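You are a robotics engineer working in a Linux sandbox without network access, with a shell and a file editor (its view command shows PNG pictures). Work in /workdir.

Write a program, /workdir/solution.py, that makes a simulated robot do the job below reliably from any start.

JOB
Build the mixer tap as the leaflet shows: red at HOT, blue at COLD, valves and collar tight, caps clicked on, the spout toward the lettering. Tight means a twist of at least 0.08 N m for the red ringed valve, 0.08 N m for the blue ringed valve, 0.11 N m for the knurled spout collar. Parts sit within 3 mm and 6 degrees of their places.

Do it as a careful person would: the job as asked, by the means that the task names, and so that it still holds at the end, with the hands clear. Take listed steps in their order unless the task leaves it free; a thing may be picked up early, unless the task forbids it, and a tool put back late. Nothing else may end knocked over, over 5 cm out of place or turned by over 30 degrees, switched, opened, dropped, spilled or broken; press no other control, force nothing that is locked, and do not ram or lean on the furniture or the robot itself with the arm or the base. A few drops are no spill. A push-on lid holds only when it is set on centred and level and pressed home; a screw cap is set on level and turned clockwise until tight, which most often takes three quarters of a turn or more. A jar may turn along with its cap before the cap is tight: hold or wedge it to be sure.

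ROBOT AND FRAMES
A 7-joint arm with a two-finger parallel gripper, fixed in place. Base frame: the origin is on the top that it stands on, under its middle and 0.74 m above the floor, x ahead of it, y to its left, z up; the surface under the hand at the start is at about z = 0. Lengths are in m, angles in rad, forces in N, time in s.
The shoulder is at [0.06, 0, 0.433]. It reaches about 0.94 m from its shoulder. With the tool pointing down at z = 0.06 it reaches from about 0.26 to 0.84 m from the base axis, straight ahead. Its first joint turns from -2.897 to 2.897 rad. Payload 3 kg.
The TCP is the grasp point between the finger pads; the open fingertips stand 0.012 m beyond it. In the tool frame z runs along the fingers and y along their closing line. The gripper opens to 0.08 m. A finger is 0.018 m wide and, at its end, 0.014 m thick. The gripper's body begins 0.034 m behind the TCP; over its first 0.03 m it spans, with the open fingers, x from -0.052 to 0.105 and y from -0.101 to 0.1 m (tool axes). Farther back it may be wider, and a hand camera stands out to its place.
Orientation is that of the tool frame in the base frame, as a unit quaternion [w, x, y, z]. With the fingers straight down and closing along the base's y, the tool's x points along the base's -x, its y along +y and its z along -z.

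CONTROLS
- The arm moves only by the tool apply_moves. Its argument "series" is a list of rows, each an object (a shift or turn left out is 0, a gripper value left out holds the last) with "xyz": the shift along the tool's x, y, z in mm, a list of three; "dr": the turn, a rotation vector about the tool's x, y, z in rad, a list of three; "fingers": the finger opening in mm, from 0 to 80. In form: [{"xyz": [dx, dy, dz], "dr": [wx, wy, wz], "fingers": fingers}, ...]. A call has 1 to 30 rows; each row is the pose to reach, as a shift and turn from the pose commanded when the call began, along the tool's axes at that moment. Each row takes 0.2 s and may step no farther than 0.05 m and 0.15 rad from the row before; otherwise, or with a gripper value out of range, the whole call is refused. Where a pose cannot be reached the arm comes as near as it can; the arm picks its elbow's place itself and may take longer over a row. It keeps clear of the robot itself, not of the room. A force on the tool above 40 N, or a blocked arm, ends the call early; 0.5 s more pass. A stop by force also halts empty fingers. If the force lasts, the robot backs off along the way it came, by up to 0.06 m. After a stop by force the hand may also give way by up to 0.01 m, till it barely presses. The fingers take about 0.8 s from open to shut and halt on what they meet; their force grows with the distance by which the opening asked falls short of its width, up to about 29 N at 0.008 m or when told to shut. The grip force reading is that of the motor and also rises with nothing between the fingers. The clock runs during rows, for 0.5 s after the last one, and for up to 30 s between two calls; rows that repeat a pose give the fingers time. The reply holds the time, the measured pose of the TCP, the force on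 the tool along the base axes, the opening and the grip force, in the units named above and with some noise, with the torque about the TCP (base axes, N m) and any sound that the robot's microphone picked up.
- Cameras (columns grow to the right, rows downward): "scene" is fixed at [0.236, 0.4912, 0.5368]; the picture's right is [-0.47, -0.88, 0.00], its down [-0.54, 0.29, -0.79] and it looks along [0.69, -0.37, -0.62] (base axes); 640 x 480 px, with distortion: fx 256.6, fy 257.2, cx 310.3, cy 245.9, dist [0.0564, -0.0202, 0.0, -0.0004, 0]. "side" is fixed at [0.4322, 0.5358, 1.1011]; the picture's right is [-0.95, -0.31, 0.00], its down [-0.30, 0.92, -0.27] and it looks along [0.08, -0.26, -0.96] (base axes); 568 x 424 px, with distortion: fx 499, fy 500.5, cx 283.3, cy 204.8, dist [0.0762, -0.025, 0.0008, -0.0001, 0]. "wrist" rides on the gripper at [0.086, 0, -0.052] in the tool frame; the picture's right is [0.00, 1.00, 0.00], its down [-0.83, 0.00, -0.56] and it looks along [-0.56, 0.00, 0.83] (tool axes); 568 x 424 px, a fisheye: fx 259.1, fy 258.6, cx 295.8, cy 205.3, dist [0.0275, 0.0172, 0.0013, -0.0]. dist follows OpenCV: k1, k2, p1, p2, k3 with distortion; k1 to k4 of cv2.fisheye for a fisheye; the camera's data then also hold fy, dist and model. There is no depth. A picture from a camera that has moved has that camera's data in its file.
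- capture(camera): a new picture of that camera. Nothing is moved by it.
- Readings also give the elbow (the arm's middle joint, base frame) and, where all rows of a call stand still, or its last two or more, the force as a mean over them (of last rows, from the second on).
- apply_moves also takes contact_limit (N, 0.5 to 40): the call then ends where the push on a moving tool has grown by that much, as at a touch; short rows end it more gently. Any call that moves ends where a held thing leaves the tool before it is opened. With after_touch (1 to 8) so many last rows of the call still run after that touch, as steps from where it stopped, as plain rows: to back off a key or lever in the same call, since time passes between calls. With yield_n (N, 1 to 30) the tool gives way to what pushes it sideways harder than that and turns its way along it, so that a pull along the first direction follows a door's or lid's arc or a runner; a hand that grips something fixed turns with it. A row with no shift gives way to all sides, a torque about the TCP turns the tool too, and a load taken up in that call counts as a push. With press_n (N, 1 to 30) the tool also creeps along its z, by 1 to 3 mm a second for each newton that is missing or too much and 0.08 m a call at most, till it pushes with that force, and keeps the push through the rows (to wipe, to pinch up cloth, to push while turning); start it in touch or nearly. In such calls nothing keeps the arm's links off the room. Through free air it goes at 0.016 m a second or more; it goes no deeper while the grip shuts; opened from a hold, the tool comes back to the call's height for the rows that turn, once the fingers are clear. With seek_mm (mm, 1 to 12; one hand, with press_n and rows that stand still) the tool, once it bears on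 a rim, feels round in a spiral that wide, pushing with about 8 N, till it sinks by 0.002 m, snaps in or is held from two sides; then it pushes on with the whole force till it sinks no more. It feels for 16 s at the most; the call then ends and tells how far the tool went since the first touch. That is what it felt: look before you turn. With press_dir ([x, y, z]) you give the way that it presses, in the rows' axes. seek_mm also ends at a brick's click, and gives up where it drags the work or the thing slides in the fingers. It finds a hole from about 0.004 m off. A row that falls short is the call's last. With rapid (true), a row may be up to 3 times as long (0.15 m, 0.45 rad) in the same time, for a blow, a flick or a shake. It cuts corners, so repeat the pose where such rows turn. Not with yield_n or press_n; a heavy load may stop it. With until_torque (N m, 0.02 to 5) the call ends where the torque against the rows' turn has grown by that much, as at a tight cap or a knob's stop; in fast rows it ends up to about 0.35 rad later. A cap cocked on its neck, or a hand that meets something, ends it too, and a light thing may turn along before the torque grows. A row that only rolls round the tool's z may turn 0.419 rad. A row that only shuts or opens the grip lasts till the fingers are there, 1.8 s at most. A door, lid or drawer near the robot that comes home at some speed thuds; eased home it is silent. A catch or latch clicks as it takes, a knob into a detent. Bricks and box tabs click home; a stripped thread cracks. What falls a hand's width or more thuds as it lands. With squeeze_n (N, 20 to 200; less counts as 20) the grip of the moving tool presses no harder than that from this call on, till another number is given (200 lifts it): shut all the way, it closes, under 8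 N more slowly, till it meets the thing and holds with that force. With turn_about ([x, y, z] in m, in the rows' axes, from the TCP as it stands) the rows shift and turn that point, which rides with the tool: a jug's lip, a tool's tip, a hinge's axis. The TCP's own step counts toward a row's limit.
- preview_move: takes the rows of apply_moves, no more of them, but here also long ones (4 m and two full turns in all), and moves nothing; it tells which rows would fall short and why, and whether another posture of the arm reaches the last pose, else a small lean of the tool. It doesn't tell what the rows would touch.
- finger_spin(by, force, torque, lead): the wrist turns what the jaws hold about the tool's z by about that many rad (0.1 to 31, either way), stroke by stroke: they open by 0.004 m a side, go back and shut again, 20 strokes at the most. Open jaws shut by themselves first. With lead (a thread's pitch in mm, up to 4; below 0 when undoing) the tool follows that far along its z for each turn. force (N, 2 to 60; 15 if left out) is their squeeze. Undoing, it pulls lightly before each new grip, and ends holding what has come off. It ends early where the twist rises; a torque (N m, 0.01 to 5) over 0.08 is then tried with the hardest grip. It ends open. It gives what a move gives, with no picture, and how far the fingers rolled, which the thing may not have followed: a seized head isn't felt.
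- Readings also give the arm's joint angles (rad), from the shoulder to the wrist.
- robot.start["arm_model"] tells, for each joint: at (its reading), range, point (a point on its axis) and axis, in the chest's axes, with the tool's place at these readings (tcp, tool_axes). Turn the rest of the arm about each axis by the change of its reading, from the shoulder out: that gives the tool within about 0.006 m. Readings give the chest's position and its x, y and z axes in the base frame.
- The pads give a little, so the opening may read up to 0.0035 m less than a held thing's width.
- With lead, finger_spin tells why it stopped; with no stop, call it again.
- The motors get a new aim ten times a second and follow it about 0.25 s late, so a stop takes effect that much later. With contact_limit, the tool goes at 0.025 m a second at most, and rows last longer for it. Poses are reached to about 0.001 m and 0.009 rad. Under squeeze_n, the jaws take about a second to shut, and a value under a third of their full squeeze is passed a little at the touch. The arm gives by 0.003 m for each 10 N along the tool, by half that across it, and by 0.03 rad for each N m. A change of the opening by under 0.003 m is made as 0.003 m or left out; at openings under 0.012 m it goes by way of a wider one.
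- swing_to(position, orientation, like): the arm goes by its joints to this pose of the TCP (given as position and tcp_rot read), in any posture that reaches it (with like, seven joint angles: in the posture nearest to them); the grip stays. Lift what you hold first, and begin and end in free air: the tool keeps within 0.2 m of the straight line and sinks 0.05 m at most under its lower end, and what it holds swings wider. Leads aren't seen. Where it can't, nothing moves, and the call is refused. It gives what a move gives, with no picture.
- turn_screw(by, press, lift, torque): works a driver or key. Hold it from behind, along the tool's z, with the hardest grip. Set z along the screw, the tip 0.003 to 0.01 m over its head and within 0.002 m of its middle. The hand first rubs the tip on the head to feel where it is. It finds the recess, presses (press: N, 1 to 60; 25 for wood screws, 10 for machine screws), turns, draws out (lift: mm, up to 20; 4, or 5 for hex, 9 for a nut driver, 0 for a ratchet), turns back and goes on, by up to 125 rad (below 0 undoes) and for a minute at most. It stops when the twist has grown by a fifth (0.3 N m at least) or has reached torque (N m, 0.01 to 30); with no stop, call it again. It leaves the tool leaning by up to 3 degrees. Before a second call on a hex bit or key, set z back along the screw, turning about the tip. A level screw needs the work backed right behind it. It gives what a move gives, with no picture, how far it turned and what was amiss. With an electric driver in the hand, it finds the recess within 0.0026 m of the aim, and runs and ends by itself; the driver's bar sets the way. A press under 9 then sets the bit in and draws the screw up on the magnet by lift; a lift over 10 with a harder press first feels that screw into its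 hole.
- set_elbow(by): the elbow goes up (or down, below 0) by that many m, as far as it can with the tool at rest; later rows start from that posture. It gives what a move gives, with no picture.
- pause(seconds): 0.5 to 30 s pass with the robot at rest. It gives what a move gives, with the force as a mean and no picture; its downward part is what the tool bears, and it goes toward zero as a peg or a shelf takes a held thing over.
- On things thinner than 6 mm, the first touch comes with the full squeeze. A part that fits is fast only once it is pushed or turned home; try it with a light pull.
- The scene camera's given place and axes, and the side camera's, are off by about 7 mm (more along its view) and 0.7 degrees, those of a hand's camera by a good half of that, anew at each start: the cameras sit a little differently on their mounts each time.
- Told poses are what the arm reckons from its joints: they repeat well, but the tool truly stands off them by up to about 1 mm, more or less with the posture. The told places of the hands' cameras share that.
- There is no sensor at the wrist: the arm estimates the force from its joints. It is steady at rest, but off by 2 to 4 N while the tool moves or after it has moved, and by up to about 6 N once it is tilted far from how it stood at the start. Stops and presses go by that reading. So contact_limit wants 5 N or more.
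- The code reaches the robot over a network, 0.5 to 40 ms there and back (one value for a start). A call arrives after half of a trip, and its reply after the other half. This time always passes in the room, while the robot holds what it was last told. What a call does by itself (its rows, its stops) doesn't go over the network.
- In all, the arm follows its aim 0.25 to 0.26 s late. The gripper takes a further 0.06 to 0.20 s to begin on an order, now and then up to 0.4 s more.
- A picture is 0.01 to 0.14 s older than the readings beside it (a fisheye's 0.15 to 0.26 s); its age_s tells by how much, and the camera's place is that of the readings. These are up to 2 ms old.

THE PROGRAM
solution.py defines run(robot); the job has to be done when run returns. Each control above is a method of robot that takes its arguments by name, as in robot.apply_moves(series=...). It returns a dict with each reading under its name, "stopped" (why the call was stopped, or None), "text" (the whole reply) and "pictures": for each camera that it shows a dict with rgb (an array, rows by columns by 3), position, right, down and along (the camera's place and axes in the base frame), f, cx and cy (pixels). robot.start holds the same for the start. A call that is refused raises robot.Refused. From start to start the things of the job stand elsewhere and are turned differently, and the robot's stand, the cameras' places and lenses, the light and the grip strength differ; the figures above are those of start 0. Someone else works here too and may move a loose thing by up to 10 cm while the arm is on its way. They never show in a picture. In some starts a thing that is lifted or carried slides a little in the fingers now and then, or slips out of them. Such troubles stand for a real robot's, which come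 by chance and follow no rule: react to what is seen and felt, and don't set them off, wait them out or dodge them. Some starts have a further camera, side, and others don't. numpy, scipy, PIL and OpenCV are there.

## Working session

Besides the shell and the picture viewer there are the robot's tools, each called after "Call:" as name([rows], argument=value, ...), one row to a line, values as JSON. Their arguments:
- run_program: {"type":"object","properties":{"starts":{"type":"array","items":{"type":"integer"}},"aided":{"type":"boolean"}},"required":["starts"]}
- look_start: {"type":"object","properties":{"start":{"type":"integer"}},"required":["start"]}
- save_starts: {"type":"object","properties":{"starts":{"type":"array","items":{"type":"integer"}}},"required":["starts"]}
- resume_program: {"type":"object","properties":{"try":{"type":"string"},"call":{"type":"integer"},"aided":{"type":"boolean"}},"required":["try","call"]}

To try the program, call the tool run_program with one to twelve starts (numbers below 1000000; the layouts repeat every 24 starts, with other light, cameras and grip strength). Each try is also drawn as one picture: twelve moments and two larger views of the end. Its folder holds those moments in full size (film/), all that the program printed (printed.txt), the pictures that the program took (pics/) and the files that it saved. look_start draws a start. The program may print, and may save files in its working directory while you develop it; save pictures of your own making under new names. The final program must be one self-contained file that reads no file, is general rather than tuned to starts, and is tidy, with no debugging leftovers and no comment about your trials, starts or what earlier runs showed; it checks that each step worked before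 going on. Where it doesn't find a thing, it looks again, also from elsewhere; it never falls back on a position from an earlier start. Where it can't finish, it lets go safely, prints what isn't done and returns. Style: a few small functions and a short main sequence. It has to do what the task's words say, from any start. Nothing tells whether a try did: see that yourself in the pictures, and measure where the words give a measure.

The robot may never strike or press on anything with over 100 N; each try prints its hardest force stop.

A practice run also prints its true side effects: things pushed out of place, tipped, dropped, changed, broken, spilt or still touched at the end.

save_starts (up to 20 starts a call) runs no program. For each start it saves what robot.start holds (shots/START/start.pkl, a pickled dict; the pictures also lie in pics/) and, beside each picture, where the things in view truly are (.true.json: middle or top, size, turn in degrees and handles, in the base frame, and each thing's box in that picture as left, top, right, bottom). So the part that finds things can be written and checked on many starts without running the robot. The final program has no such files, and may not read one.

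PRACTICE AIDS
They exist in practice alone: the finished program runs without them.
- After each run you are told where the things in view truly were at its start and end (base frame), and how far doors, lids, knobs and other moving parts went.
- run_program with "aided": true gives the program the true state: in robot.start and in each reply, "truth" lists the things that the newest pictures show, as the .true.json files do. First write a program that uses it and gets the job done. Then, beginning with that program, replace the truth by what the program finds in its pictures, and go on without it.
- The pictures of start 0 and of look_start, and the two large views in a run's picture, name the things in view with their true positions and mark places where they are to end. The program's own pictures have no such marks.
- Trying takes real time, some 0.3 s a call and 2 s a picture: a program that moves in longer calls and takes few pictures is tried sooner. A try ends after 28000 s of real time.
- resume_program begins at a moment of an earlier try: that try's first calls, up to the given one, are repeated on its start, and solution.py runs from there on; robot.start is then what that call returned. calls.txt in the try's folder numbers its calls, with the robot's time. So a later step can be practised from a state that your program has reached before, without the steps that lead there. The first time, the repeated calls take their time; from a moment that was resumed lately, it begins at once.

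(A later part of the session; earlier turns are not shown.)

```bash
cd /workdir; ls runs | tail -15; ls runs/070_start261; cat runs/070_start261/printed.txt; wc -l solution.py src/*.py; diff solution.py tmp/solution_070.py && echo same
```

```text
068_start82
069_start10
069_start34
070_start254
070_start255
070_start256
070_start257
070_start258
070_start259
070_start260
070_start261
070_start262
070_start263
070_start264
070_start265
calls.txt
film
film.png
pics
printed.txt
solution.py
Trying again: the handle slipped out of the fingers
Trying again: the handle is nowhere to be seen
Trying again: the handle is nowhere to be seen
Trying again: the handle is nowhere to be seen
Trying again: the handle is nowhere to be seen
Trying again: the handle is nowhere to be seen
Trying again: the handle is nowhere to be seen
Trying again: the handle is nowhere to be seen
Stopped: the handle is nowhere to be seen. Not done: handle at HOT, red cap at HOT, blue cap at COLD, bush, collar, spout
  2128 solution.py
   187 src/a_geo.py
   256 src/b_model.py
   313 src/c_arm.py
   202 src/d_plan.py
   248 src/e_eyes.py
   206 src/e_pic.py
   283 src/e_see.py
   465 src/f_job.py
    54 src/x_aided.py
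    19 src/x_collect.py
    35 src/x_rec.py
  4396 total
same
```

View /workdir/runs/070_start261/film.png

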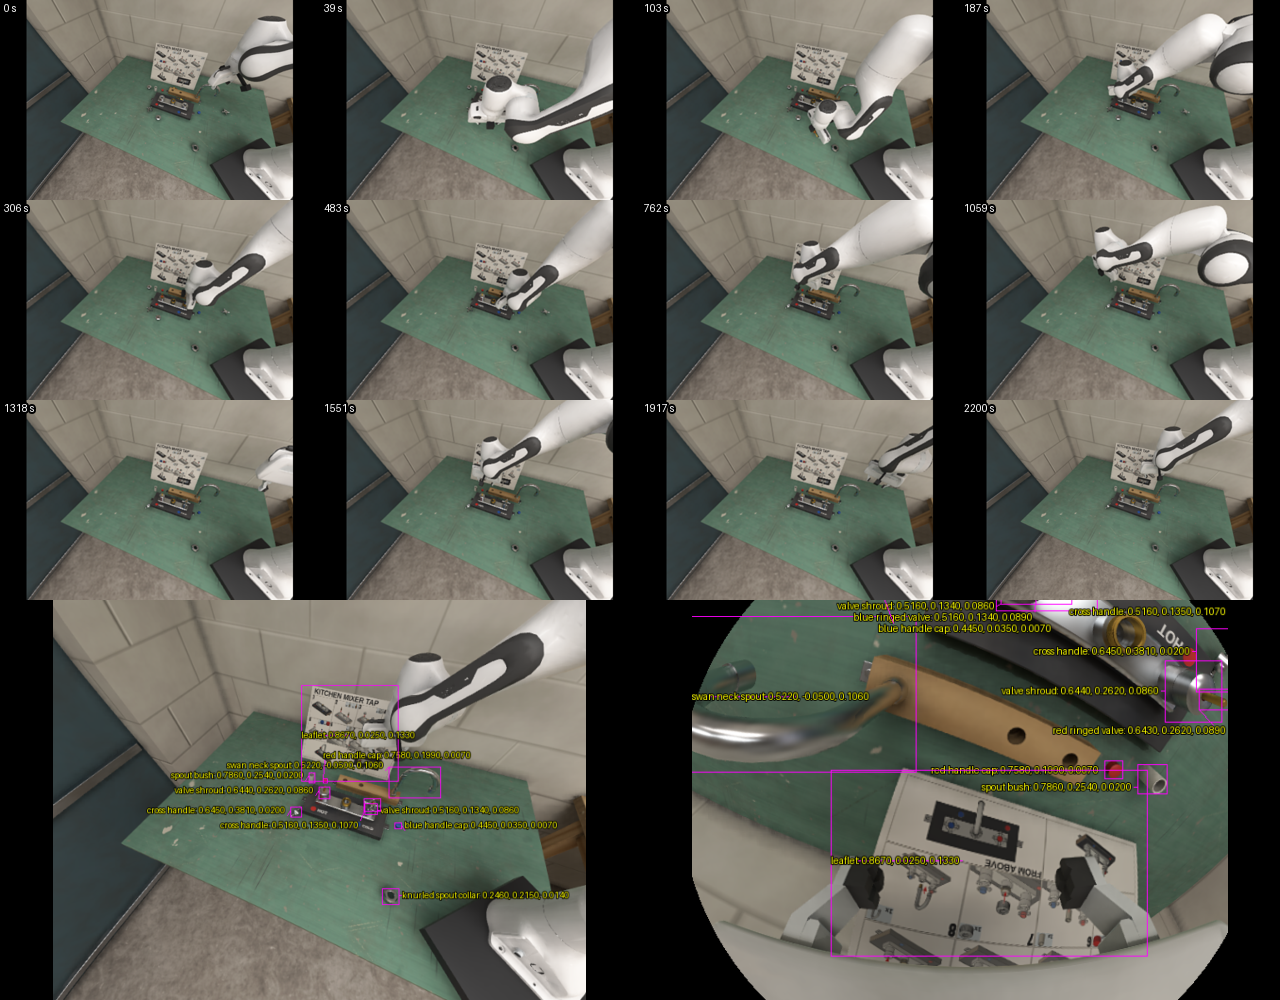

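```bash
cd /workdir; ls runs/070_start261/pics | wc -l; ls runs/070_start261/pics | head -80; cat src/b_model.py
```

```text
606
000_scene.json
000_scene.png
000_side.json
000_side.png
000_wrist.json
000_wrist.png
002_wrist.json
002_wrist.png
006_wrist.json
006_wrist.png
010_wrist.json
010_wrist.png
014_wrist.json
014_wrist.png
019_wrist.json
019_wrist.png
023_wrist.json
023_wrist.png
026_wrist.json
026_wrist.png
030_wrist.json
030_wrist.png
034_wrist.json
034_wrist.png
038_wrist.json
038_wrist.png
042_wrist.json
042_wrist.png
046_wrist.json
046_wrist.png
050_wrist.json
050_wrist.png
058_wrist.json
058_wrist.png
062_wrist.json
062_wrist.png
069_wrist.json
069_wrist.png
074_wrist.json
074_wrist.png
082_wrist.json
082_wrist.png
087_wrist.json
087_wrist.png
095_wrist.json
095_wrist.png
1000_wrist.json
1000_wrist.png
1003_wrist.json
1003_wrist.png
1006_wrist.json
1006_wrist.png
1011_wrist.json
1011_wrist.png
1014_wrist.json
1014_wrist.png
1017_wrist.json
1017_wrist.png
1020_wrist.json
1020_wrist.png
1024_wrist.json
1024_wrist.png
1027_wrist.json
1027_wrist.png
102_wrist.json
102_wrist.png
1031_wrist.json
1031_wrist.png
1034_wrist.json
1034_wrist.png
1037_wrist.json
1037_wrist.png
1040_wrist.json
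1040_wrist.png
1043_wrist.json
1043_wrist.png
1047_wrist.json
1047_wrist.png
1050_wrist.json
1050_wrist.png


# ---------------------------------------------------------------- what the things are like

# The hand, in the tool frame. A finger is given from the face of its pad.
FINGER = box(-9, 9, 0, 14, -8, 12) + box(-10, 10, 2, 21, -18, -8) + box(-10.5, 10.5, 4, 26, -34, -18)
PALM = (box(-21, 21, -101, 101, -46, -34) + box(-32, 32, -102, 102, -105, -46) + box(-52, -30, -16, 16, -84, -44)
        + box(-36, 36, -94, -45, -150, -105) + box(-8, 8, 45, 100, -122, -105))
CAMERA_CASE = box(69, 106, -17, 17, -86, -47) + box(30, 70, -12, 12, -105, -70)
CAMERA = pointing((86, 0, -52), (-0.5618, 0, 0.8272), (0, 1, 0))

# The robot's own pole, foot, plate and column, in the base frame.
POLE = drum(40, 100, 900, x=-170, y=180)
STAND = POLE + drum(120, 0, 72) + box(-201, 151, -131, 221, 72, 101) + drum(90, 100, 520, x=60)

# The tap's frame: origin on the table under the middle port, x from HOT to COLD, y away from the lettering.
PLATE_TOP, RACK_TOP, PORT_TOP, NECK_TOP = 28.0, 36.0, 74.0, 78.6
HOT, COLD = -90.0, 90.0
DOTS = np.array([(-114, -48, PLATE_TOP), (66, -48, PLATE_TOP)])
RACK_HOLES = np.array([(-40, 135, 16), (30, 135, 16)])
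SPOUT_HOLE, SPOUT_SEAT = (160, 135, 6), (0, 0, 65)
FIXTURE = (box(-160, 160, -70, 70, 0, PLATE_TOP) + box(-115, 115, -23, 23, PLATE_TOP, 50)
           + drum(20, 50, PORT_TOP, HOT) + drum(20, 50, PORT_TOP, COLD) + drum(16, 50, NECK_TOP)
           + box(-70, 190, 110, 160, 0, RACK_TOP) + box(-182, 182, -11, 11, 0, 4) + box(-92, 212, 124, 146, 0, 4))
FIXTURE_LINES = np.vstack([rectangle(-160, 160, -70, 70, PLATE_TOP), rectangle(-70, 190, 110, 160, RACK_TOP),
                           circle(12.8, NECK_TOP), circle(16, NECK_TOP)]
                          + [circle(11, z, x, y) for x, y, z in DOTS]
                          + [circle(9.5, RACK_TOP, x, y) for x, y, _ in RACK_HOLES]
                          + [circle(radius, PORT_TOP, x) for radius in (10.6, 20) for x in (HOT, COLD)])
WALL = box(-900, 900, 440, 600, 0, 1200)

# The leaflet's frame: origin under the middle of its front edge, y backward.
LEAFLET_LEAN = pose(turn=(-0.468, 0, 0))
LEAFLET = moved(LEAFLET_LEAN, box(-212, 212, 0, 30, 0, 300)) + box(-212, 212, 100, 195, 0, 190)
BEHIND_RACK = moved(pose((-110, 190, 0)), LEAFLET)

GREEN, PLAIN, RED, BLUE, BRASS = range(5)


@dataclass(eq=False)
class Grasp:
    """A way to hold a part."""
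    tool: np.ndarray              # the tool's pose in the part's frame
    width: float
    cost: float = 0.0


def leaning(degrees):
    """The hand pointing down a part's axis, but leaning by so much toward its camera."""
    return pose(turn=(0, np.radians(degrees), 0)) @ pose(turn=(np.pi, 0, 0))


def from_above(tips, width, cost=0.0, frame=np.eye(4)):
    """Grasps across an upright part, with the fingertips at a height over its foot."""
    leans = np.array([0, -10, 10, -18, 18, -25, 25, -32, 32, -40, -48])
    heights = tips + 12 * np.cos(np.radians(leans)) + 9 * abs(np.sin(np.radians(leans)))
    return [Grasp(frame @ lift(height) @ leaning(lean), width, cost + (lean / 25) ** 2)
            for height, lean in zip(heights, leans)]


def turning_holds(width, *heights):
    """Grasps for a round part that has tumbled; the slanting ones let it be given a quarter turn to another rest."""
    leans = 36, 40, 45, -58, -62, 90, -90, 126, 130, 135, -148, -152, 180
    return [Grasp(lift(height) @ leaning(lean) @ pose((side, 0, -back)), width, abs(side) / 5 + back / 8)
            for height, lean, side, back in grid(heights, leans, (0, -4, 4), (3, 6, 8.5))]


@dataclass(eq=False)
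class Kind:
    """A kind of part, in its own frame: origin in the middle of its foot, z up its axis."""
    name: str
    profile: list                 # out over the foot, up and in over the top: (radius, height, paint up to here)
    grasps: list                  # those with which it can be fitted
    holds: list = field(default_factory=list)     # further ones that only serve to move it
    tubes: list = field(default_factory=list)
    symmetry: int = 24
    chrome: bool = False
    tilts: tuple = (0, 90, 180)   # in degrees, at which it may rest on a level top, the handiest first

    def __post_init__(self):
        self.bands = [(*a[:2], *b) for a, b in zip(self.profile, self.profile[1:])]
        self.solid = sum((drum(min(r0, r1), z0, z1) for r0, z0, r1, z1, _ in self.bands if z1 > z0 + 1), self.tubes)
        self.points = skin(self.solid, 7)
        self.height = self.points[:, 2].max()
        slopes = np.array([np.arctan2(z1 - z0, r1 - r0) for r0, z0, r1, z1, _ in self.bands])
        creases = np.concatenate([[True], abs(np.diff(slopes)) > 0.5, [True]])
        self.rings = np.vstack([circle(r, z) for (r, z, _), crease in zip(self.profile, creases) if crease and r > 0])
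        patches = [(circle((r0 + r1) / 2, (z0 + z1) / 2)[::2, 0], slope, paint)
                   for (r0, z0, r1, z1, paint), slope in zip(self.bands, slopes) if paint is not None]
        self.dabs = np.vstack([points for points, _, _ in patches])     # points whose paint is known
        self.normals = np.vstack([points * [1, 1, 0] / np.hypot(*points[0, :2]) * np.sin(slope) - UP * np.cos(slope)
                                  for points, slope, _ in patches])
        self.paints = np.concatenate([[paint] * len(points) for points, _, paint in patches])

    def resting(self, tilt):
        """The part's pose on a level top at a tilt, with its middle over the origin and its x upward."""
        place = pose(turn=(0, -np.radians(tilt), 0)) @ lift(-self.height / 2)
        return lift(-apply(place, self.points)[:, 2].min()) @ place

    def lines(self, eye):
        """The marks of the edges that the part may show to an eye."""
        marks = [self.rings] + [flanks(r0, z0, r1, z1, eye) for r0, z0, r1, z1, _ in self.bands if z1 > z0 + 0.4]
        for middle, (radius, _, half), _ in self.tubes:
            marks.append(apply(middle, flanks(radius, -half, radius, half, apply(inv(middle), eye[None])[0])))
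        return np.vstack(marks)


def valve_holds():
    """Grasps for a valve that lies in a narrow place: end to end, from the side, nose to shoulder, or by a pinch."""
    across, along = (np.pi / 2, -np.pi / 2), (0, np.pi)
    ends = [Grasp(pose((up, side, 34.5)) @ leaning(90) @ spin(turn + skew), 69,
                  1 + abs(side) / 4 + up / 10 + 10 * abs(skew))
            for up, side, turn, skew in grid((4.2, 6), (0, -3.5, 3.5, -7, 7), across, (0, -0.15, 0.15))]
    sides = [Grasp(pose((3.5 + abs(lean) / 15, 0, height)) @ leaning(90 + lean) @ spin(turn + skew), width,
                   cost + (lean / 30) ** 2 + 8 * abs(skew))
             for height, width, cost in ((27, 24, 0), (10, 18, 1.5), (3, 18, 3), (50, 8, 2.5), (60, 8, 3))
             for lean, turn, skew in grid((0, -20, 20, -38, 38), along, (0, -0.2, 0.2))]
    shoulders = [Grasp(pose((16.8, side, 19.1)) @ leaning(90) @ spin(turn), 38.2, 3.5 + abs(side) / 4)
                 for side, turn in grid((0, -3.5, 3.5), across)]
    places = np.vstack([grid([6], [18], (15, 30)), grid((48, 54, 60, 65), [8], (-15, -30, -45))])
    pinches = [Grasp(lift(height) @ leaning(90 + lean) @ spin(turn) @ lift(depth - 12), width, 6.5 - depth / 2)
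               for height, width, lean in places for turn, depth in grid(along, (2.8, 5))]
    return ends + sides + shoulders + pinches


def valve_kind(name, paint):
    profile = [(7.2, 0, None), (8.7, 2, None), (8.7, 6, paint), (9, 6, None), (9, 20, BRASS), (11.3, 20, None),
               (11.3, 33.5, BRASS), (8.3, 33.5, BRASS), (8.3, 38.2, paint), (4, 38.2, paint), (4, 54, BRASS),
               (3.7, 68.8, BRASS), (0, 68.8, None)]
    slanting = [Grasp(pose((5.8 * np.sign(lean), 0, 31)) @ leaning(lean), 24, (lean / 60) ** 2)
                for lean in (42, 48, 55, 65, 78, 90, -55, -65, -78, -90)]
    return Kind(name, profile, from_above(24, 24) + slanting, valve_holds(), tilts=(90, 0))


def cap_kind(name, paint):
    return Kind(name, [(4.3, 0, None), (10.5, 0, paint), (10.5, 11.5, paint), (6, 13.5, paint), (0, 14, paint)],
                from_above(2.3, 21) + from_above(4.5, 21, 0.5), turning_holds(21, 6, 8))


def handle_kind():
    def between_arms(grasp):
        back = np.clip(8 * grasp.tool[0, 2], -2.7, 2.7)     # so that leaning fingers stand midway between them
        return replace(grasp, tool=spin(np.pi / 4) @ pose((-back, 0, 0)) @ grasp.tool)

    arm = rod((12.5, 0, 9), (21, 0, 9), 3.3) + rod((21.5, 0, 9), (27.2, 0, 9), 5.2)
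    return Kind("handle", [(12.5, 0, None), (12.5, 18, None), (5.7, 18, PLAIN)],
                [*map(between_arms, from_above(2.5, 29)[:5] + from_above(5, 29, 0.5)), *from_above(4, 57, 2)],
                tubes=sum((moved(quarter, arm) for quarter in spins(4)), []), symmetry=4, chrome=True, tilts=(0,))


def spout_kind():
    profile = [(8.3, 0, None), (9.8, 2, None), (9.8, 30, BRASS), (13.3, 30, None), (13.3, 35, None),
               (12.2, 41, None), (10.5, 42, None)]
    arch, reversed_arch = (from_above(177, 22, frame=pose((38, 0, 0), turn * UP)) for turn in (np.pi, 0))
    flange_in_sight = [replace(grasp, cost=grasp.cost + 6 * max(grasp.tool[0, 2], 0)) for grasp in arch]
    riser = [Grasp(lift(height) @ spin(side + roll) @ pose((5.5, 0, 0)) @ leaning(lean), 22,
                   3 + abs(height - 125) / 8 + 3 * abs(roll))
             for height, side, roll, lean in
             grid((125, 117, 133), (np.pi / 2, -np.pi / 2), (0, -0.3, 0.3), (56, 66, 78, 90))]
    tubes = sum((rod(a, b, 10.5) for a, b in zip(SPOUT_PATH, SPOUT_PATH[1:])), drum(12, 106, 124, 110))
    return Kind("spout", profile, flange_in_sight + riser, arch + reversed_arch, tubes, symmetry=1)


SPOUT_PATH = [(0, 0, 42), *[(55 - 55 * np.cos(a), 0, 136 + 55 * np.sin(a)) for a in np.linspace(0, np.pi, 13)],
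              (110, 0, 124)]
SPOUT_SAG = lift(20) @ pose(turn=(0, 0.07, 0)) @ lift(-20)      # it leans by its weight, within the play of its seat

RED_VALVE, BLUE_VALVE = VALVES = valve_kind("red valve", RED), valve_kind("blue valve", BLUE)
RED_CAP, BLUE_CAP = CAPS = cap_kind("red cap", RED), cap_kind("blue cap", BLUE)
HANDLE, SPOUT = handle_kind(), spout_kind()
SHROUD = Kind("shroud", [(14, 0, None), (20, 0, PLAIN), (20, 20, PLAIN), (18.3, 22.4, None), (15.5, 23.8, None),
                         (4.5, 24, PLAIN)], from_above(4.5, 40), turning_holds(40, 9, 13), chrome=True)
BUSH = Kind("bush", [(10.3, 0, None), (12.2, 0, PLAIN), (12.2, 40, PLAIN), (10.3, 40, PLAIN)],
            from_above(31.5, 25), turning_holds(25, 22, 30), tilts=(0, 90))
COLLAR = Kind("collar", [(17.5, 0, None), (21, 0, PLAIN), (21, 23, PLAIN), (17, 27, PLAIN), (11.5, 27, PLAIN)],
              from_above(10, 42), turning_holds(42, 10, 15), chrome=True)
PAINTED = {RED: (RED_VALVE, RED_CAP), BLUE: (BLUE_VALVE, BLUE_CAP), PLAIN: (SHROUD, HANDLE, COLLAR, BUSH)}
PAIRS = SHROUD, HANDLE


def alike(kind):
    """The kinds of part that have the same paint as one."""
    return next(kinds for kinds in PAINTED.values() if kind in kinds)


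@dataclass(eq=False)
class Thing:
    """A part in the room."""
    kind: Kind
    pose: np.ndarray
    fitted: bool = False
    score: float = 0.0            # how well it matched the pictures
    marks: int = 100              # how many of its edges' marks they showed

    @property
    def merit(self):
        """What counts among rival readings: one that explains more is better, and chrome never matches as well."""
        return self.score * (self.marks / 100) ** 0.1 * (1.1 if self.kind.chrome else 1)

    @property
    def lies(self):
        return abs(self.pose[2, 2]) < 0.97

    @property
    def upright(self):
        return self.pose[2, 2] > 0.97

    @property
    def rank(self):
        """Which of its kind's rests it is in."""
        return np.argmin(abs(np.cos(np.radians(self.kind.tilts)) - self.pose[2, 2]))

    @property
    def solid(self):
        return moved(self.pose, self.kind.solid)

    @property
    def points(self):
        return apply(self.pose, self.kind.points)

    @property
    def middle(self):
        return self.points.mean(0)


def shifted(kind, old, new):
    """How far a part has moved, its turn about its axis aside."""
    return norm(apply(old - new, np.outer([0, kind.height], UP)), axis=1).max()


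class World:
    """What is known of the room."""

    def __init__(self):
        self.tap = self.leaflet = None
        self.things = []
        self.upset = set()        # the kinds of part that may have tumbled

    def furniture(self):
        """All that is solid but the parts. Till the leaflet is seen, the hand keeps out of the room behind the rack."""
        if self.tap is None:
            return STAND
        backdrop = moved(self.tap, BEHIND_RACK) if self.leaflet is None else moved(self.leaflet, LEAFLET)
        return STAND + moved(self.tap, FIXTURE + WALL) + backdrop

    def solid(self, *without):
        return sum((thing.solid for thing in self.things if thing not in without), self.furniture())

    def loose(self, kind):
        return [thing for thing in self.things if thing.kind is kind and not thing.fitted]

    def missing(self, kind):
        return (2 if kind in PAIRS else 1) - sum(thing.kind is kind for thing in self.things)

    def forget(self, kind):
        self.things = [thing for thing in self.things if thing not in self.loose(kind)]
```

```bash
cd /workdir; cat src/f_job.py
```

```text
# ---------------------------------------------------------------- the job

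@dataclass(eq=False)
class Step:
    """A part and where it goes; the heights are those of its foot."""
    kind: Kind
    x: float
    clear: float                  # it passes over all that is there
    entry: float                  # it meets its seat
    rest: float                   # it has slid on as far as it goes by itself
    home: float                   # it is screwed or pressed home
    torque: float = 0.0           # N m, well over the least that counts as tight
    y: float = 0.0
    turn: float = 0.0

    def __str__(self):
        return self.kind.name + {HOT: " at HOT", COLD: " at COLD"}.get(self.x, "")


STAGES = [[Step(RED_VALVE, HOT, 74, 74, 60, 54, 0.16), Step(BLUE_VALVE, COLD, 74, 74, 60, 54, 0.16)],
          [Step(SHROUD, x, 123, 102, 74, 74) for x in (HOT, COLD)],
          [Step(HANDLE, x, 123, 123, 98, 98) for x in (HOT, COLD)],
          [Step(RED_CAP, HOT, 123, 123, 118, 116), Step(BLUE_CAP, COLD, 123, 123, 118, 116)],
          [Step(BUSH, 0, 79, 79, 51, 50)],
          [Step(COLLAR, 0, 90, 90, 74, 68, 0.22)],
          [Step(SPOUT, 0, 95, 95, 65, 65, turn=-np.pi / 2)]]
SPOUT_TO_RACK = Step(SPOUT, SPOUT_HOLE[0], RACK_TOP, RACK_TOP, SPOUT_HOLE[2], SPOUT_HOLE[2], y=SPOUT_HOLE[1])
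PITCH = 2.0                       # of the threads
BACK_OFF = lift(-34)              # takes the fingers off the spout


class Mover:
    """Finds the loose parts, grips them and moves them about."""

    def __init__(self, robot):
        self.arm, self.world = Arm(robot), World()
        self.eyes = Eyes(self.arm, self.world)

    def find(self, step):
        """A loose part for a step, just seen from close by."""
        def liking(thing):
            return thing.score > SURE, step.x * (inv(world.tap) @ thing.pose)[0, 3]

        world = self.world
        for least in self.eyes.searches(step.kind):
            for _ in range(4):
                thing = max(world.loose(step.kind), key=liking, default=None)
                if thing is None:
                    break
                self.eyes.inspect(thing)
                if thing in world.loose(step.kind):
                    if thing.score > least + 0.1 * bool(thing.rank):    # a stain may pass for a tumbled part
                        return thing
                    world.things.remove(thing)
            world.forget(step.kind)
        raise Trouble(f"the {step.kind.name} is nowhere to be seen")

    def holding(self, thing, *without):
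        """The best reach for a part that is only to be moved, or to be turned toward its handiest rest."""
        solid = self.world.solid(thing, *without)
        if thing.upright or not thing.rank:
            return best_reach(self.arm, solid, thing, thing.kind.grasps if thing.upright else thing.kind.holds)
        return best_reach(self.arm, solid, thing, thing.kind.holds,
                          then=lambda grasp: landing(thing.kind, grasp)[0] / 2.5 - 8 * (thing.rank - 1))

    def approach(self, thing, reach):
        """Go to a reach's hover and look; the shift by which the thing lies off its planned place."""
        planned, allowed = replace(thing), 14 if thing.kind is SPOUT else 4
        self.arm.travel(self.world.solid(), reach.hover, reach.opening)
        if not self.eyes.refit(thing) or shifted(thing.kind, planned.pose, thing.pose) > allowed:
            raise Trouble(f"the {thing.kind.name} is not where it was")
        return pose(thing.middle - planned.middle) if thing.kind.symmetry > 1 else thing.pose @ inv(planned.pose)

    def close_on(self, tool, width):
        """Bring the fingers to a tool pose and shut them; whether they then hold something of a width."""
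        arm = self.arm
        if not arm.line(tool, touch=9) or arm.is_at(tool, 2.5):
            arm.settle(tool, within=0.7)
        if arm.pressing or not arm.is_at(tool, 2.5):
            return False
        arm.fingers(0)
        return -6 < arm.width - width < 2.5

    def grip(self, thing, reach):
        """Shut the fingers on a thing; the hover that they came from."""
        arm, shift = self.arm, self.approach(thing, reach)
        arm.settle(shift @ reach.hover, within=0.7)
        held = self.close_on(shift @ reach.tool, reach.grasp.width)
        print("DBG grip", thing.kind.name, round(arm.width, 1), reach.grasp.width, "cost", round(reach.cost, 1), "tilt", round(np.degrees(np.arccos(min(1, -arm.tool[2, 2])))), np.round(arm.joints, 1))
        if not held:
            arm.fingers(reach.opening)
            arm.line(shift @ reach.hover)
            raise Trouble(f"the fingers did not get round the {thing.kind.name}")
        arm.grasp = inv(thing.pose) @ arm.tool
        if abs(arm.grasp[2, 1]) < 0.5:      # shutting across the part, the fingers centre it between them
            centre = [*reach.grasp.tool[:2, 3] * (thing.kind is SPOUT), arm.grasp[2, 3], 1]
            arm.grasp = arm.grasp @ pose((0, inv(arm.grasp)[1] @ centre, 0))
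        arm.held, arm.held_width = thing, arm.width
        self.world.things.remove(thing)
        return shift @ reach.hover

    def take(self, thing, reach):
        """Grip a thing and lift it."""
        hover = self.grip(thing, reach)
        self.arm.rise(5)
        self.arm.line(lift(5) @ hover)
        if thing.kind is not SPOUT:
            self.eyes.in_hand(self.eyes.look())

    def let_go(self, opening, away):
        """Open the fingers and move the hand away; the thing that it held."""
        arm, thing = self.arm, self.arm.held
        thing.pose, arm.held = arm.load, None
        self.world.things.append(thing)
        arm.fingers(opening)
        arm.line(away)
        return thing

    def set_aside(self, then=lambda thing: 0.0):
        """Lay the held thing on a free spot; what it will cost to grip it there is told by then(thing)."""
        arm, kind = self.arm, self.arm.held.kind
        reach, laid = best_spot(arm, self.world, then)
        arm.travel(self.world.solid(), reach.hover)
        self.eyes.in_hand(self.eyes.look())
        hand = apply(arm.tool, np.vstack([finger_points(arm.width), PALM_POINTS])) - 2 * UP
        arm.lower(np.vstack([apply(arm.load, kind.points), hand])[:, 2].min())
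        print("DBG laid", kind.name, np.round(laid.middle), round(np.degrees(np.arccos(np.clip(arm.load[2, 2], -1, 1)))), round(apply(arm.load, kind.points)[:, 2].min(), 1))
        self.let_go(reach.opening, reach.hover).pose = laid.pose

    def slide(self, thing, reach, move):
        """Drag a thing along the table under the shut fingertips."""
        arm, shift = self.arm, self.approach(thing, reach)
        tool = shift @ reach.tool
        arm.settle(lift(6) @ tool, within=0.7)
        touched = arm.line(lift(-9) @ tool, stride=2, touch=5) and arm.tool[2, 3] < tool[2, 3] + 4
        if touched:
            arm.rise(-2.5)
            arm.line(shift @ move @ inv(shift) @ arm.tool, stride=1.5, touch=16)
            thing.pose = move @ thing.pose
        print("DBG slid", np.round(arm.tool[:3, 3] - tool[:3, 3], 1), np.round((move @ tool - tool)[:3, 3], 1))
        arm.rise(40)
        if not touched:
            arm.balk(tool, f"the fingertips did not come down on the {thing.kind.name}")


class Fetcher(Mover):
    """Gets each part into the hand in such a way that it can be fitted."""

    def seat(self, step, height):
        return self.world.tap @ pose((step.x, step.y, height), step.turn * UP)

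    def placing(self, step, grasp, *without):
        """The best reach that sets a part on its seat with a grasp. The spout may go in askew, to be swivelled."""
        def hemmed_in(reach):
            return step.kind is SPOUT and self.arm.costs(solid, reach.tool[None] @ BACK_OFF, reach.opening)[0] == np.inf

        solid = self.world.solid(*without)
        for turn in sorted(np.arange(-3, 3.1, 0.5), key=abs) if step.kind is SPOUT else (0,):
            part = Thing(step.kind, self.seat(step, step.rest) @ spin(turn))
            reach = best_reach(self.arm, solid, part, [grasp], step.clear + 22 - step.rest, straight=True)
            if reach.grasp and not hemmed_in(reach):
                return replace(reach, cost=reach.cost + 6 * abs(turn))
        return Reach()

    def picking(self, step, thing, *without):
        """The best reach for a part with a grasp that it can be fitted with."""
        solid = self.world.solid(thing, *without)
        return best_reach(self.arm, solid, thing, thing.kind.grasps, straight=thing.kind is SPOUT,
                          then=lambda grasp: self.placing(step, Grasp(grasp.tool, grasp.width), thing, *without).cost)

    def effort(self, step, thing, *without):
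        """What the first grip on a part will cost."""
        direct = thing.upright or thing.kind is SPOUT
        return (self.picking(step, thing, *without) if direct else self.holding(thing, *without)).cost

    def move_neighbour(self, step, thing, cost):
        """Set a neighbour aside, if that halves the cost of gripping a thing or is the last hope; whether it did."""
        others = [other for other in self.world.things if not (other is thing or other.fitted or other.kind is SPOUT)]
        for other in sorted(others, key=lambda other: norm(other.middle - thing.middle))[:2]:
            last_hope = cost > 20 and norm(other.middle - thing.middle) < 120
            if last_hope or self.effort(step, thing, other) < cost / 2 + 0.5:
                self.eyes.update(self.eyes.look_at(other.middle, 150, subject=other))
                hold = self.holding(other)
                if other in self.world.things and hold.cost < cost / 2 + 1:
                    self.take(other, hold)
                    self.set_aside()
                    return True
        return False

    def make_room(self, step, thing, cost):
        """Move a neighbour away or slide the thing out, if that beats the cost of gripping it now; whether it did."""
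        if self.move_neighbour(step, thing, cost):
            return True
        if thing.kind in VALVES and abs(thing.pose[2, 2]) > 0.1:
            return False
        slide_cost, reach, move = best_slide(self.arm, self.world.solid(thing), thing,
                                             then=lambda slid: self.effort(step, slid, thing))
        print("DBG slide plan", round(slide_cost, 1))
        if slide_cost + 1 < cost:
            self.slide(thing, reach, move)
        return slide_cost + 1 < cost

    def fetch(self, step, patience):
        """Get the step's part into the hand, ready to be fitted, by moves that cost no more than the patience."""
        for _ in range(6):
            thing = self.find(step)
            pick, hold = self.picking(step, thing), Reach() if thing.upright else self.holding(thing)
            print("DBG plan", round(pick.cost, 1), round(hold.cost, 1))
            if pick.cost < min(hold.cost + 6, 9):
                return self.take(thing, pick)
            if hold.cost > 6 and self.make_room(step, thing, min(pick.cost, hold.cost, patience)):
                continue
            if pick.cost < min(hold.cost + 6, patience):
                return self.take(thing, pick)
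            if hold.cost > patience:
                break
            self.take(thing, hold)
            self.set_aside(lambda laid: (self.holding(laid) if laid.rank else self.picking(step, laid)).cost)
        raise Trouble(f"there is no room to grip the {step.kind.name}")


class Fitter(Fetcher):
    """Fits the parts to the tap."""

    def __init__(self, robot):
        super().__init__(robot)
        self.seated = {}          # the part that each step has put on

    def line_up(self, step):
        """Bring the held part over its seat: the reach, and the seat as seen there (None if the part has shifted)."""
        arm, eyes = self.arm, self.eyes
        reach = self.placing(step, Grasp(arm.grasp, arm.width + 1.5))
        if not reach.grasp:
            raise Trouble(f"the {step.kind.name} cannot be fitted the way it is held")
        if step.kind is SPOUT:
            eyes.spout_in_hand(reach.hover)
        arm.travel(self.world.solid(), reach.hover @ inv(reach.grasp.tool) @ arm.grasp)
        picture = eyes.look()
        if step.kind is not SPOUT:
            eyes.in_hand(picture)
        if shifted(step.kind, inv(reach.grasp.tool), inv(arm.grasp)) > (15 if step.kind is SPOUT else 4):
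            return reach, None
        return reach, eyes.aim(picture) @ reach.tool @ inv(reach.grasp.tool)

    def lower_onto(self, step, seat, attempt):
        """Lower the held part onto a seat, feeling round for it in later attempts; whether it went all the way."""
        arm, is_spout = self.arm, step.kind is SPOUT
        if is_spout:
            seat = pose(2.6 * max(attempt - 1, 0) ** 0.5 * spin(2.4 * attempt)[:3, 0]) @ seat
        for height in sorted({step.clear, step.entry}, reverse=True):
            arm.settle(lift(height + 4 - step.rest) @ seat @ arm.grasp, inv(arm.grasp)[:3, 3])
        arm.lower(arm.load[2, 3] - seat[2, 3] + (4 if is_spout else 1.5), stride=3)
        print("DBG foot", np.round(inv(seat)[:3] @ arm.load[:, 3], 1), "tilt", round(np.degrees(np.arccos(min(1, -arm.tool[2, 2])))), np.round(arm.joints, 1))
        if not is_spout:
            if attempt and arm.load[2, 3] > seat[2, 3] + 2.5:
                arm.push(9, seek_mm=3)
                print("DBG seek", np.round(inv(seat)[:3] @ arm.load[:, 3], 1))
            self.eyes.in_hand(self.eyes.look())
        return -4.5 < arm.load[2, 3] - seat[2, 3] < (14 if is_spout else 2.5)

    def insert(self, step):
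        """Set the held part on its seat; the reach that it went in by."""
        for attempt in range(12 if step.kind is SPOUT else 5):
            self.arm.heard = ""
            reach, seat = self.line_up(step)
            if seat is not None:
                if self.lower_onto(step, seat, attempt):
                    return reach
                self.arm.rise(step.clear + 22 - self.arm.load[2, 3])
        raise Trouble(f"the {step.kind.name} does not go on")

    def click(self, step):
        """Press the held cap on, unless it was heard to snap as it was set on."""
        for force in (14, 22, 30):
            if "snap" not in self.arm.heard:
                self.arm.push(force)
        print("DBG heard", self.arm.heard, round(self.arm.load[2, 3], 1))
        if "snap" not in self.arm.heard:
            raise Trouble(f"the {step.kind.name} does not click on")

    def put_on(self, step):
        """Set the held part on its seat and let go of it."""
        reach = self.insert(step)
        if step.kind in CAPS:
            self.click(step)
        thing = self.let_go(reach.opening, lift(20 * (step.kind in VALVES)) @ reach.hover)
        thing.pose, thing.fitted = reach.tool @ inv(reach.grasp.tool), True
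        return thing

    def screw(self, step, tool, width):
        """Turn what stands between the open fingers at a tool pose down its thread; whether it got tight."""
        arm, sunk = self.arm, 0.0
        for _ in range(6):
            arm.settle(lift(-sunk) @ tool)
            if not arm.is_at(lift(-sunk) @ tool, 3):
                break
            reply = arm.do("finger_spin", by=11, force=15, torque=step.torque, lead=PITCH)
            print("DBG spin", reply.get("fingers rolled"), reply.get("strokes"), reply["stopped"], np.round(arm.tool[2, 3] - tool[2, 3] + step.rest, 1), np.round(arm.joints, 1))
            if arm.width < width + 3:
                arm.fingers(width + 14)
            if stopped_by(reply, "torque asked"):
                return True
            sunk = min(sunk + PITCH * reply.get("fingers rolled", 0) / (2 * np.pi), step.rest - step.home)
            arm.ease_wrist()
            arm.line(lift(-sunk) @ tool)
            arm.raise_elbow()
        return False

    def tighten(self, step, thing):
        """Screw a part that stands on its thread down tight, from where the hand has most room for its strokes."""
        arm, solid = self.arm, self.world.solid(thing)
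        height, width = (29, 42) if step.kind is COLLAR else (36.5, 24)
        tools = lift(height) @ self.seat(step, step.rest) @ spins(24) @ leaning(0)
        costs = sum(np.minimum(arm.costs(solid, lift(step.home - step.rest) @ tools @ spin(roll), width + 14), 30)
                    for roll in (-1.4, -0.7, 0, 0.7, 1.4))
        tool = tools[np.argmin(costs + 4 * abs(arm.postures(tools)[0][:, 6] - arm.mid_roll))]
        arm.travel(self.world.solid(), lift(40) @ tool, opening=width + 14)
        tool = self.eyes.aim(self.eyes.look()) @ tool
        arm.line(tool, touch=9)
        tight = self.screw(step, tool, width)
        arm.rise(46)
        if not tight:
            raise Trouble(f"the {step.kind.name} does not get tight")

    def stand_spout(self, step):
        """Set the held spout in its hole and draw the hand back."""
        reach = self.insert(step)
        self.let_go(reach.opening, self.arm.tool @ BACK_OFF).pose = reach.tool @ inv(reach.grasp.tool) @ SPOUT_SAG

    def rake(self, thing):
        """Draw a thing nearer with the foot of the spout, and put that back in the rack; whether there was a way."""
        arm, world, spout = self.arm, self.world, self.eyes.find_spout()
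        solid = world.solid(thing, spout)
        reach = best_reach(arm, world.solid(spout), spout, SPOUT.grasps, straight=True,
                           then=lambda grasp: best_rake(arm, solid, thing, grasp.tool)[0])
        if not reach.grasp:
            return False
        self.take(spout, reach)
        _, tool, move = best_rake(arm, solid, thing, reach.grasp.tool)
        arm.travel(world.solid(), lift(50) @ tool)
        self.eyes.in_hand(self.eyes.look())
        tool = pose((tool @ (inv(reach.grasp.tool) - inv(arm.grasp)))[:3, 3]) @ tool
        print("DBG rake", round(reach.cost, 1), np.round((tool @ inv(arm.grasp))[:3, 2:].T, 2).tolist(), np.round(arm.joints, 2))
        arm.settle(tool, inv(arm.grasp)[:3, 3], within=0.7)
        arm.line(move @ arm.tool, stride=4, touch=9)
        thing.pose = pose(0.75 * move[:3, 3]) @ thing.pose
        arm.rise(50)
        self.stand_spout(SPOUT_TO_RACK)
        return True

    def make_room(self, step, thing, cost):
        """If nothing else gets the fingers round a thing, rake it out."""
        return super().make_room(step, thing, cost) or cost > 20 and thing.kind is not SPOUT and self.rake(thing)

    def swivel(self, spout, seat, angle):
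        """Turn the seated spout by an angle."""
        arm, solid = self.arm, self.world.solid(spout)
        arc = seat @ spin(np.linspace(0, angle, 12)) @ inv(seat)
        reach = best_reach(arm, solid, spout, SPOUT.holds, straight=True,
                           then=lambda grasp: arm.costs(solid, arc @ spout.pose @ grasp.tool, 36).max())
        if not reach.grasp:
            raise Trouble("there is no room to swivel the spout")
        self.grip(spout, reach)
        arm.follow(arc @ arm.tool)
        self.let_go(reach.opening, lift(40) @ arm.tool)

    def fit_spout(self, step):
        """Set the spout in the tap, and swivel it till it is seen to point at the lettering."""
        seat = self.seat(step, step.home)
        for _ in range(14):
            spout = self.eyes.find_spout()
            place = inv(seat) @ spout.pose
            print("DBG swivel", round(-np.degrees(azimuth(place[:, 0])), 1), np.round(place[:3, 3], 1), np.round(np.degrees(turn_of(place)), 1))
            if not spout.upright or norm(place[:2, 3]) > 12 or place[2, 3] > 3:
                reach = self.picking(step, spout)
                if reach.grasp:
                    self.take(spout, reach)
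                    self.stand_spout(step)
                elif spout.upright or not self.make_room(step, spout, np.inf):
                    raise Trouble("the spout lies where it cannot be gripped")
            elif abs(azimuth(place[:, 0])) > 0.03:
                self.swivel(spout, seat, np.clip(-azimuth(place[:, 0]), -0.8, 0.8))
            else:
                return
        raise Trouble("the spout does not point at the lettering")

    def fit(self, step, patience):
        """Do a step, or what is left of it, and see that the part is home."""
        print("DBG ==", step, self.arm.wait()["clock"])
        if step.kind is SPOUT:
            return self.fit_spout(step)
        if step not in self.seated:
            self.fetch(step, patience)
            self.seated[step] = self.put_on(step)
        thing = self.seated[step]
        if step.torque:
            self.tighten(step, thing)
        thing.pose = lift(step.home - thing.pose[2, 3]) @ thing.pose
        proud = self.eyes.height_of(thing)
        if proud > 2.2:
            thing.pose, thing.fitted = lift(min(proud, 15)) @ thing.pose, False
            del self.seated[step]
            raise Trouble(f"the {step} is not home")

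    def recover(self):
        """Get the hand empty and clear."""
        arm = self.arm
        if arm.held:
            arm.rise(55)
            if arm.held.kind is SPOUT:
                self.stand_spout(SPOUT_TO_RACK)
            else:
                self.set_aside()
        arm.fingers(arm.width + 14)
        arm.rise(30)

    def give_up(self):
        """Leave the hand empty and clear; what can't be set aside is set down where it is."""
        with contextlib.suppress(*SETBACKS):
            self.recover()
        with contextlib.suppress(*SETBACKS):
            if self.arm.held:
                self.arm.lower(self.arm.tool[2, 3], stride=5)
                self.let_go(self.arm.width + 14, lift(60) @ self.arm.tool)

    def build(self, todo):
        """Do the steps of one stage, the one whose part is easiest to get at first, and strike each off when done."""
        def awkwardness(step):
            return min((self.holding(thing).cost for thing in self.world.loose(step.kind)), default=np.inf)

        todo.sort(key=awkwardness)
        failures = 0
        while todo:
            try:
                if failures:
                    self.recover()
                self.fit(todo[0], patience=12 if failures < 2 else 40)
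                self.arm.balked.clear()
                todo.pop(0)
                failures = 0
            except SETBACKS as trouble:
                print("DBG fault", __import__("traceback").format_exc()) if not isinstance(trouble, Trouble) else 0
                failures += 1
                if failures == 8:
                    raise
                print("Trying again:", trouble)
                self.world.upset.add(todo[0].kind)
                if failures % 3 == 0 and todo[0].kind is not SPOUT:
                    self.world.forget(todo[0].kind)
                todo.reverse()


def run(robot):
    fitter, stages = Fitter(robot), [list(stage) for stage in STAGES]
    try:
        fitter.eyes.find_all()
        for stage in stages:
            fitter.build(stage)
        print("The tap is built.")
    except Exception as trouble:
        print("DBG fault", __import__("traceback").format_exc()) if not isinstance(trouble, Trouble) else 0
        print(f"Stopped: {trouble}. Not done:", ", ".join(str(step) for stage in stages for step in stage))
        fitter.give_up()
```

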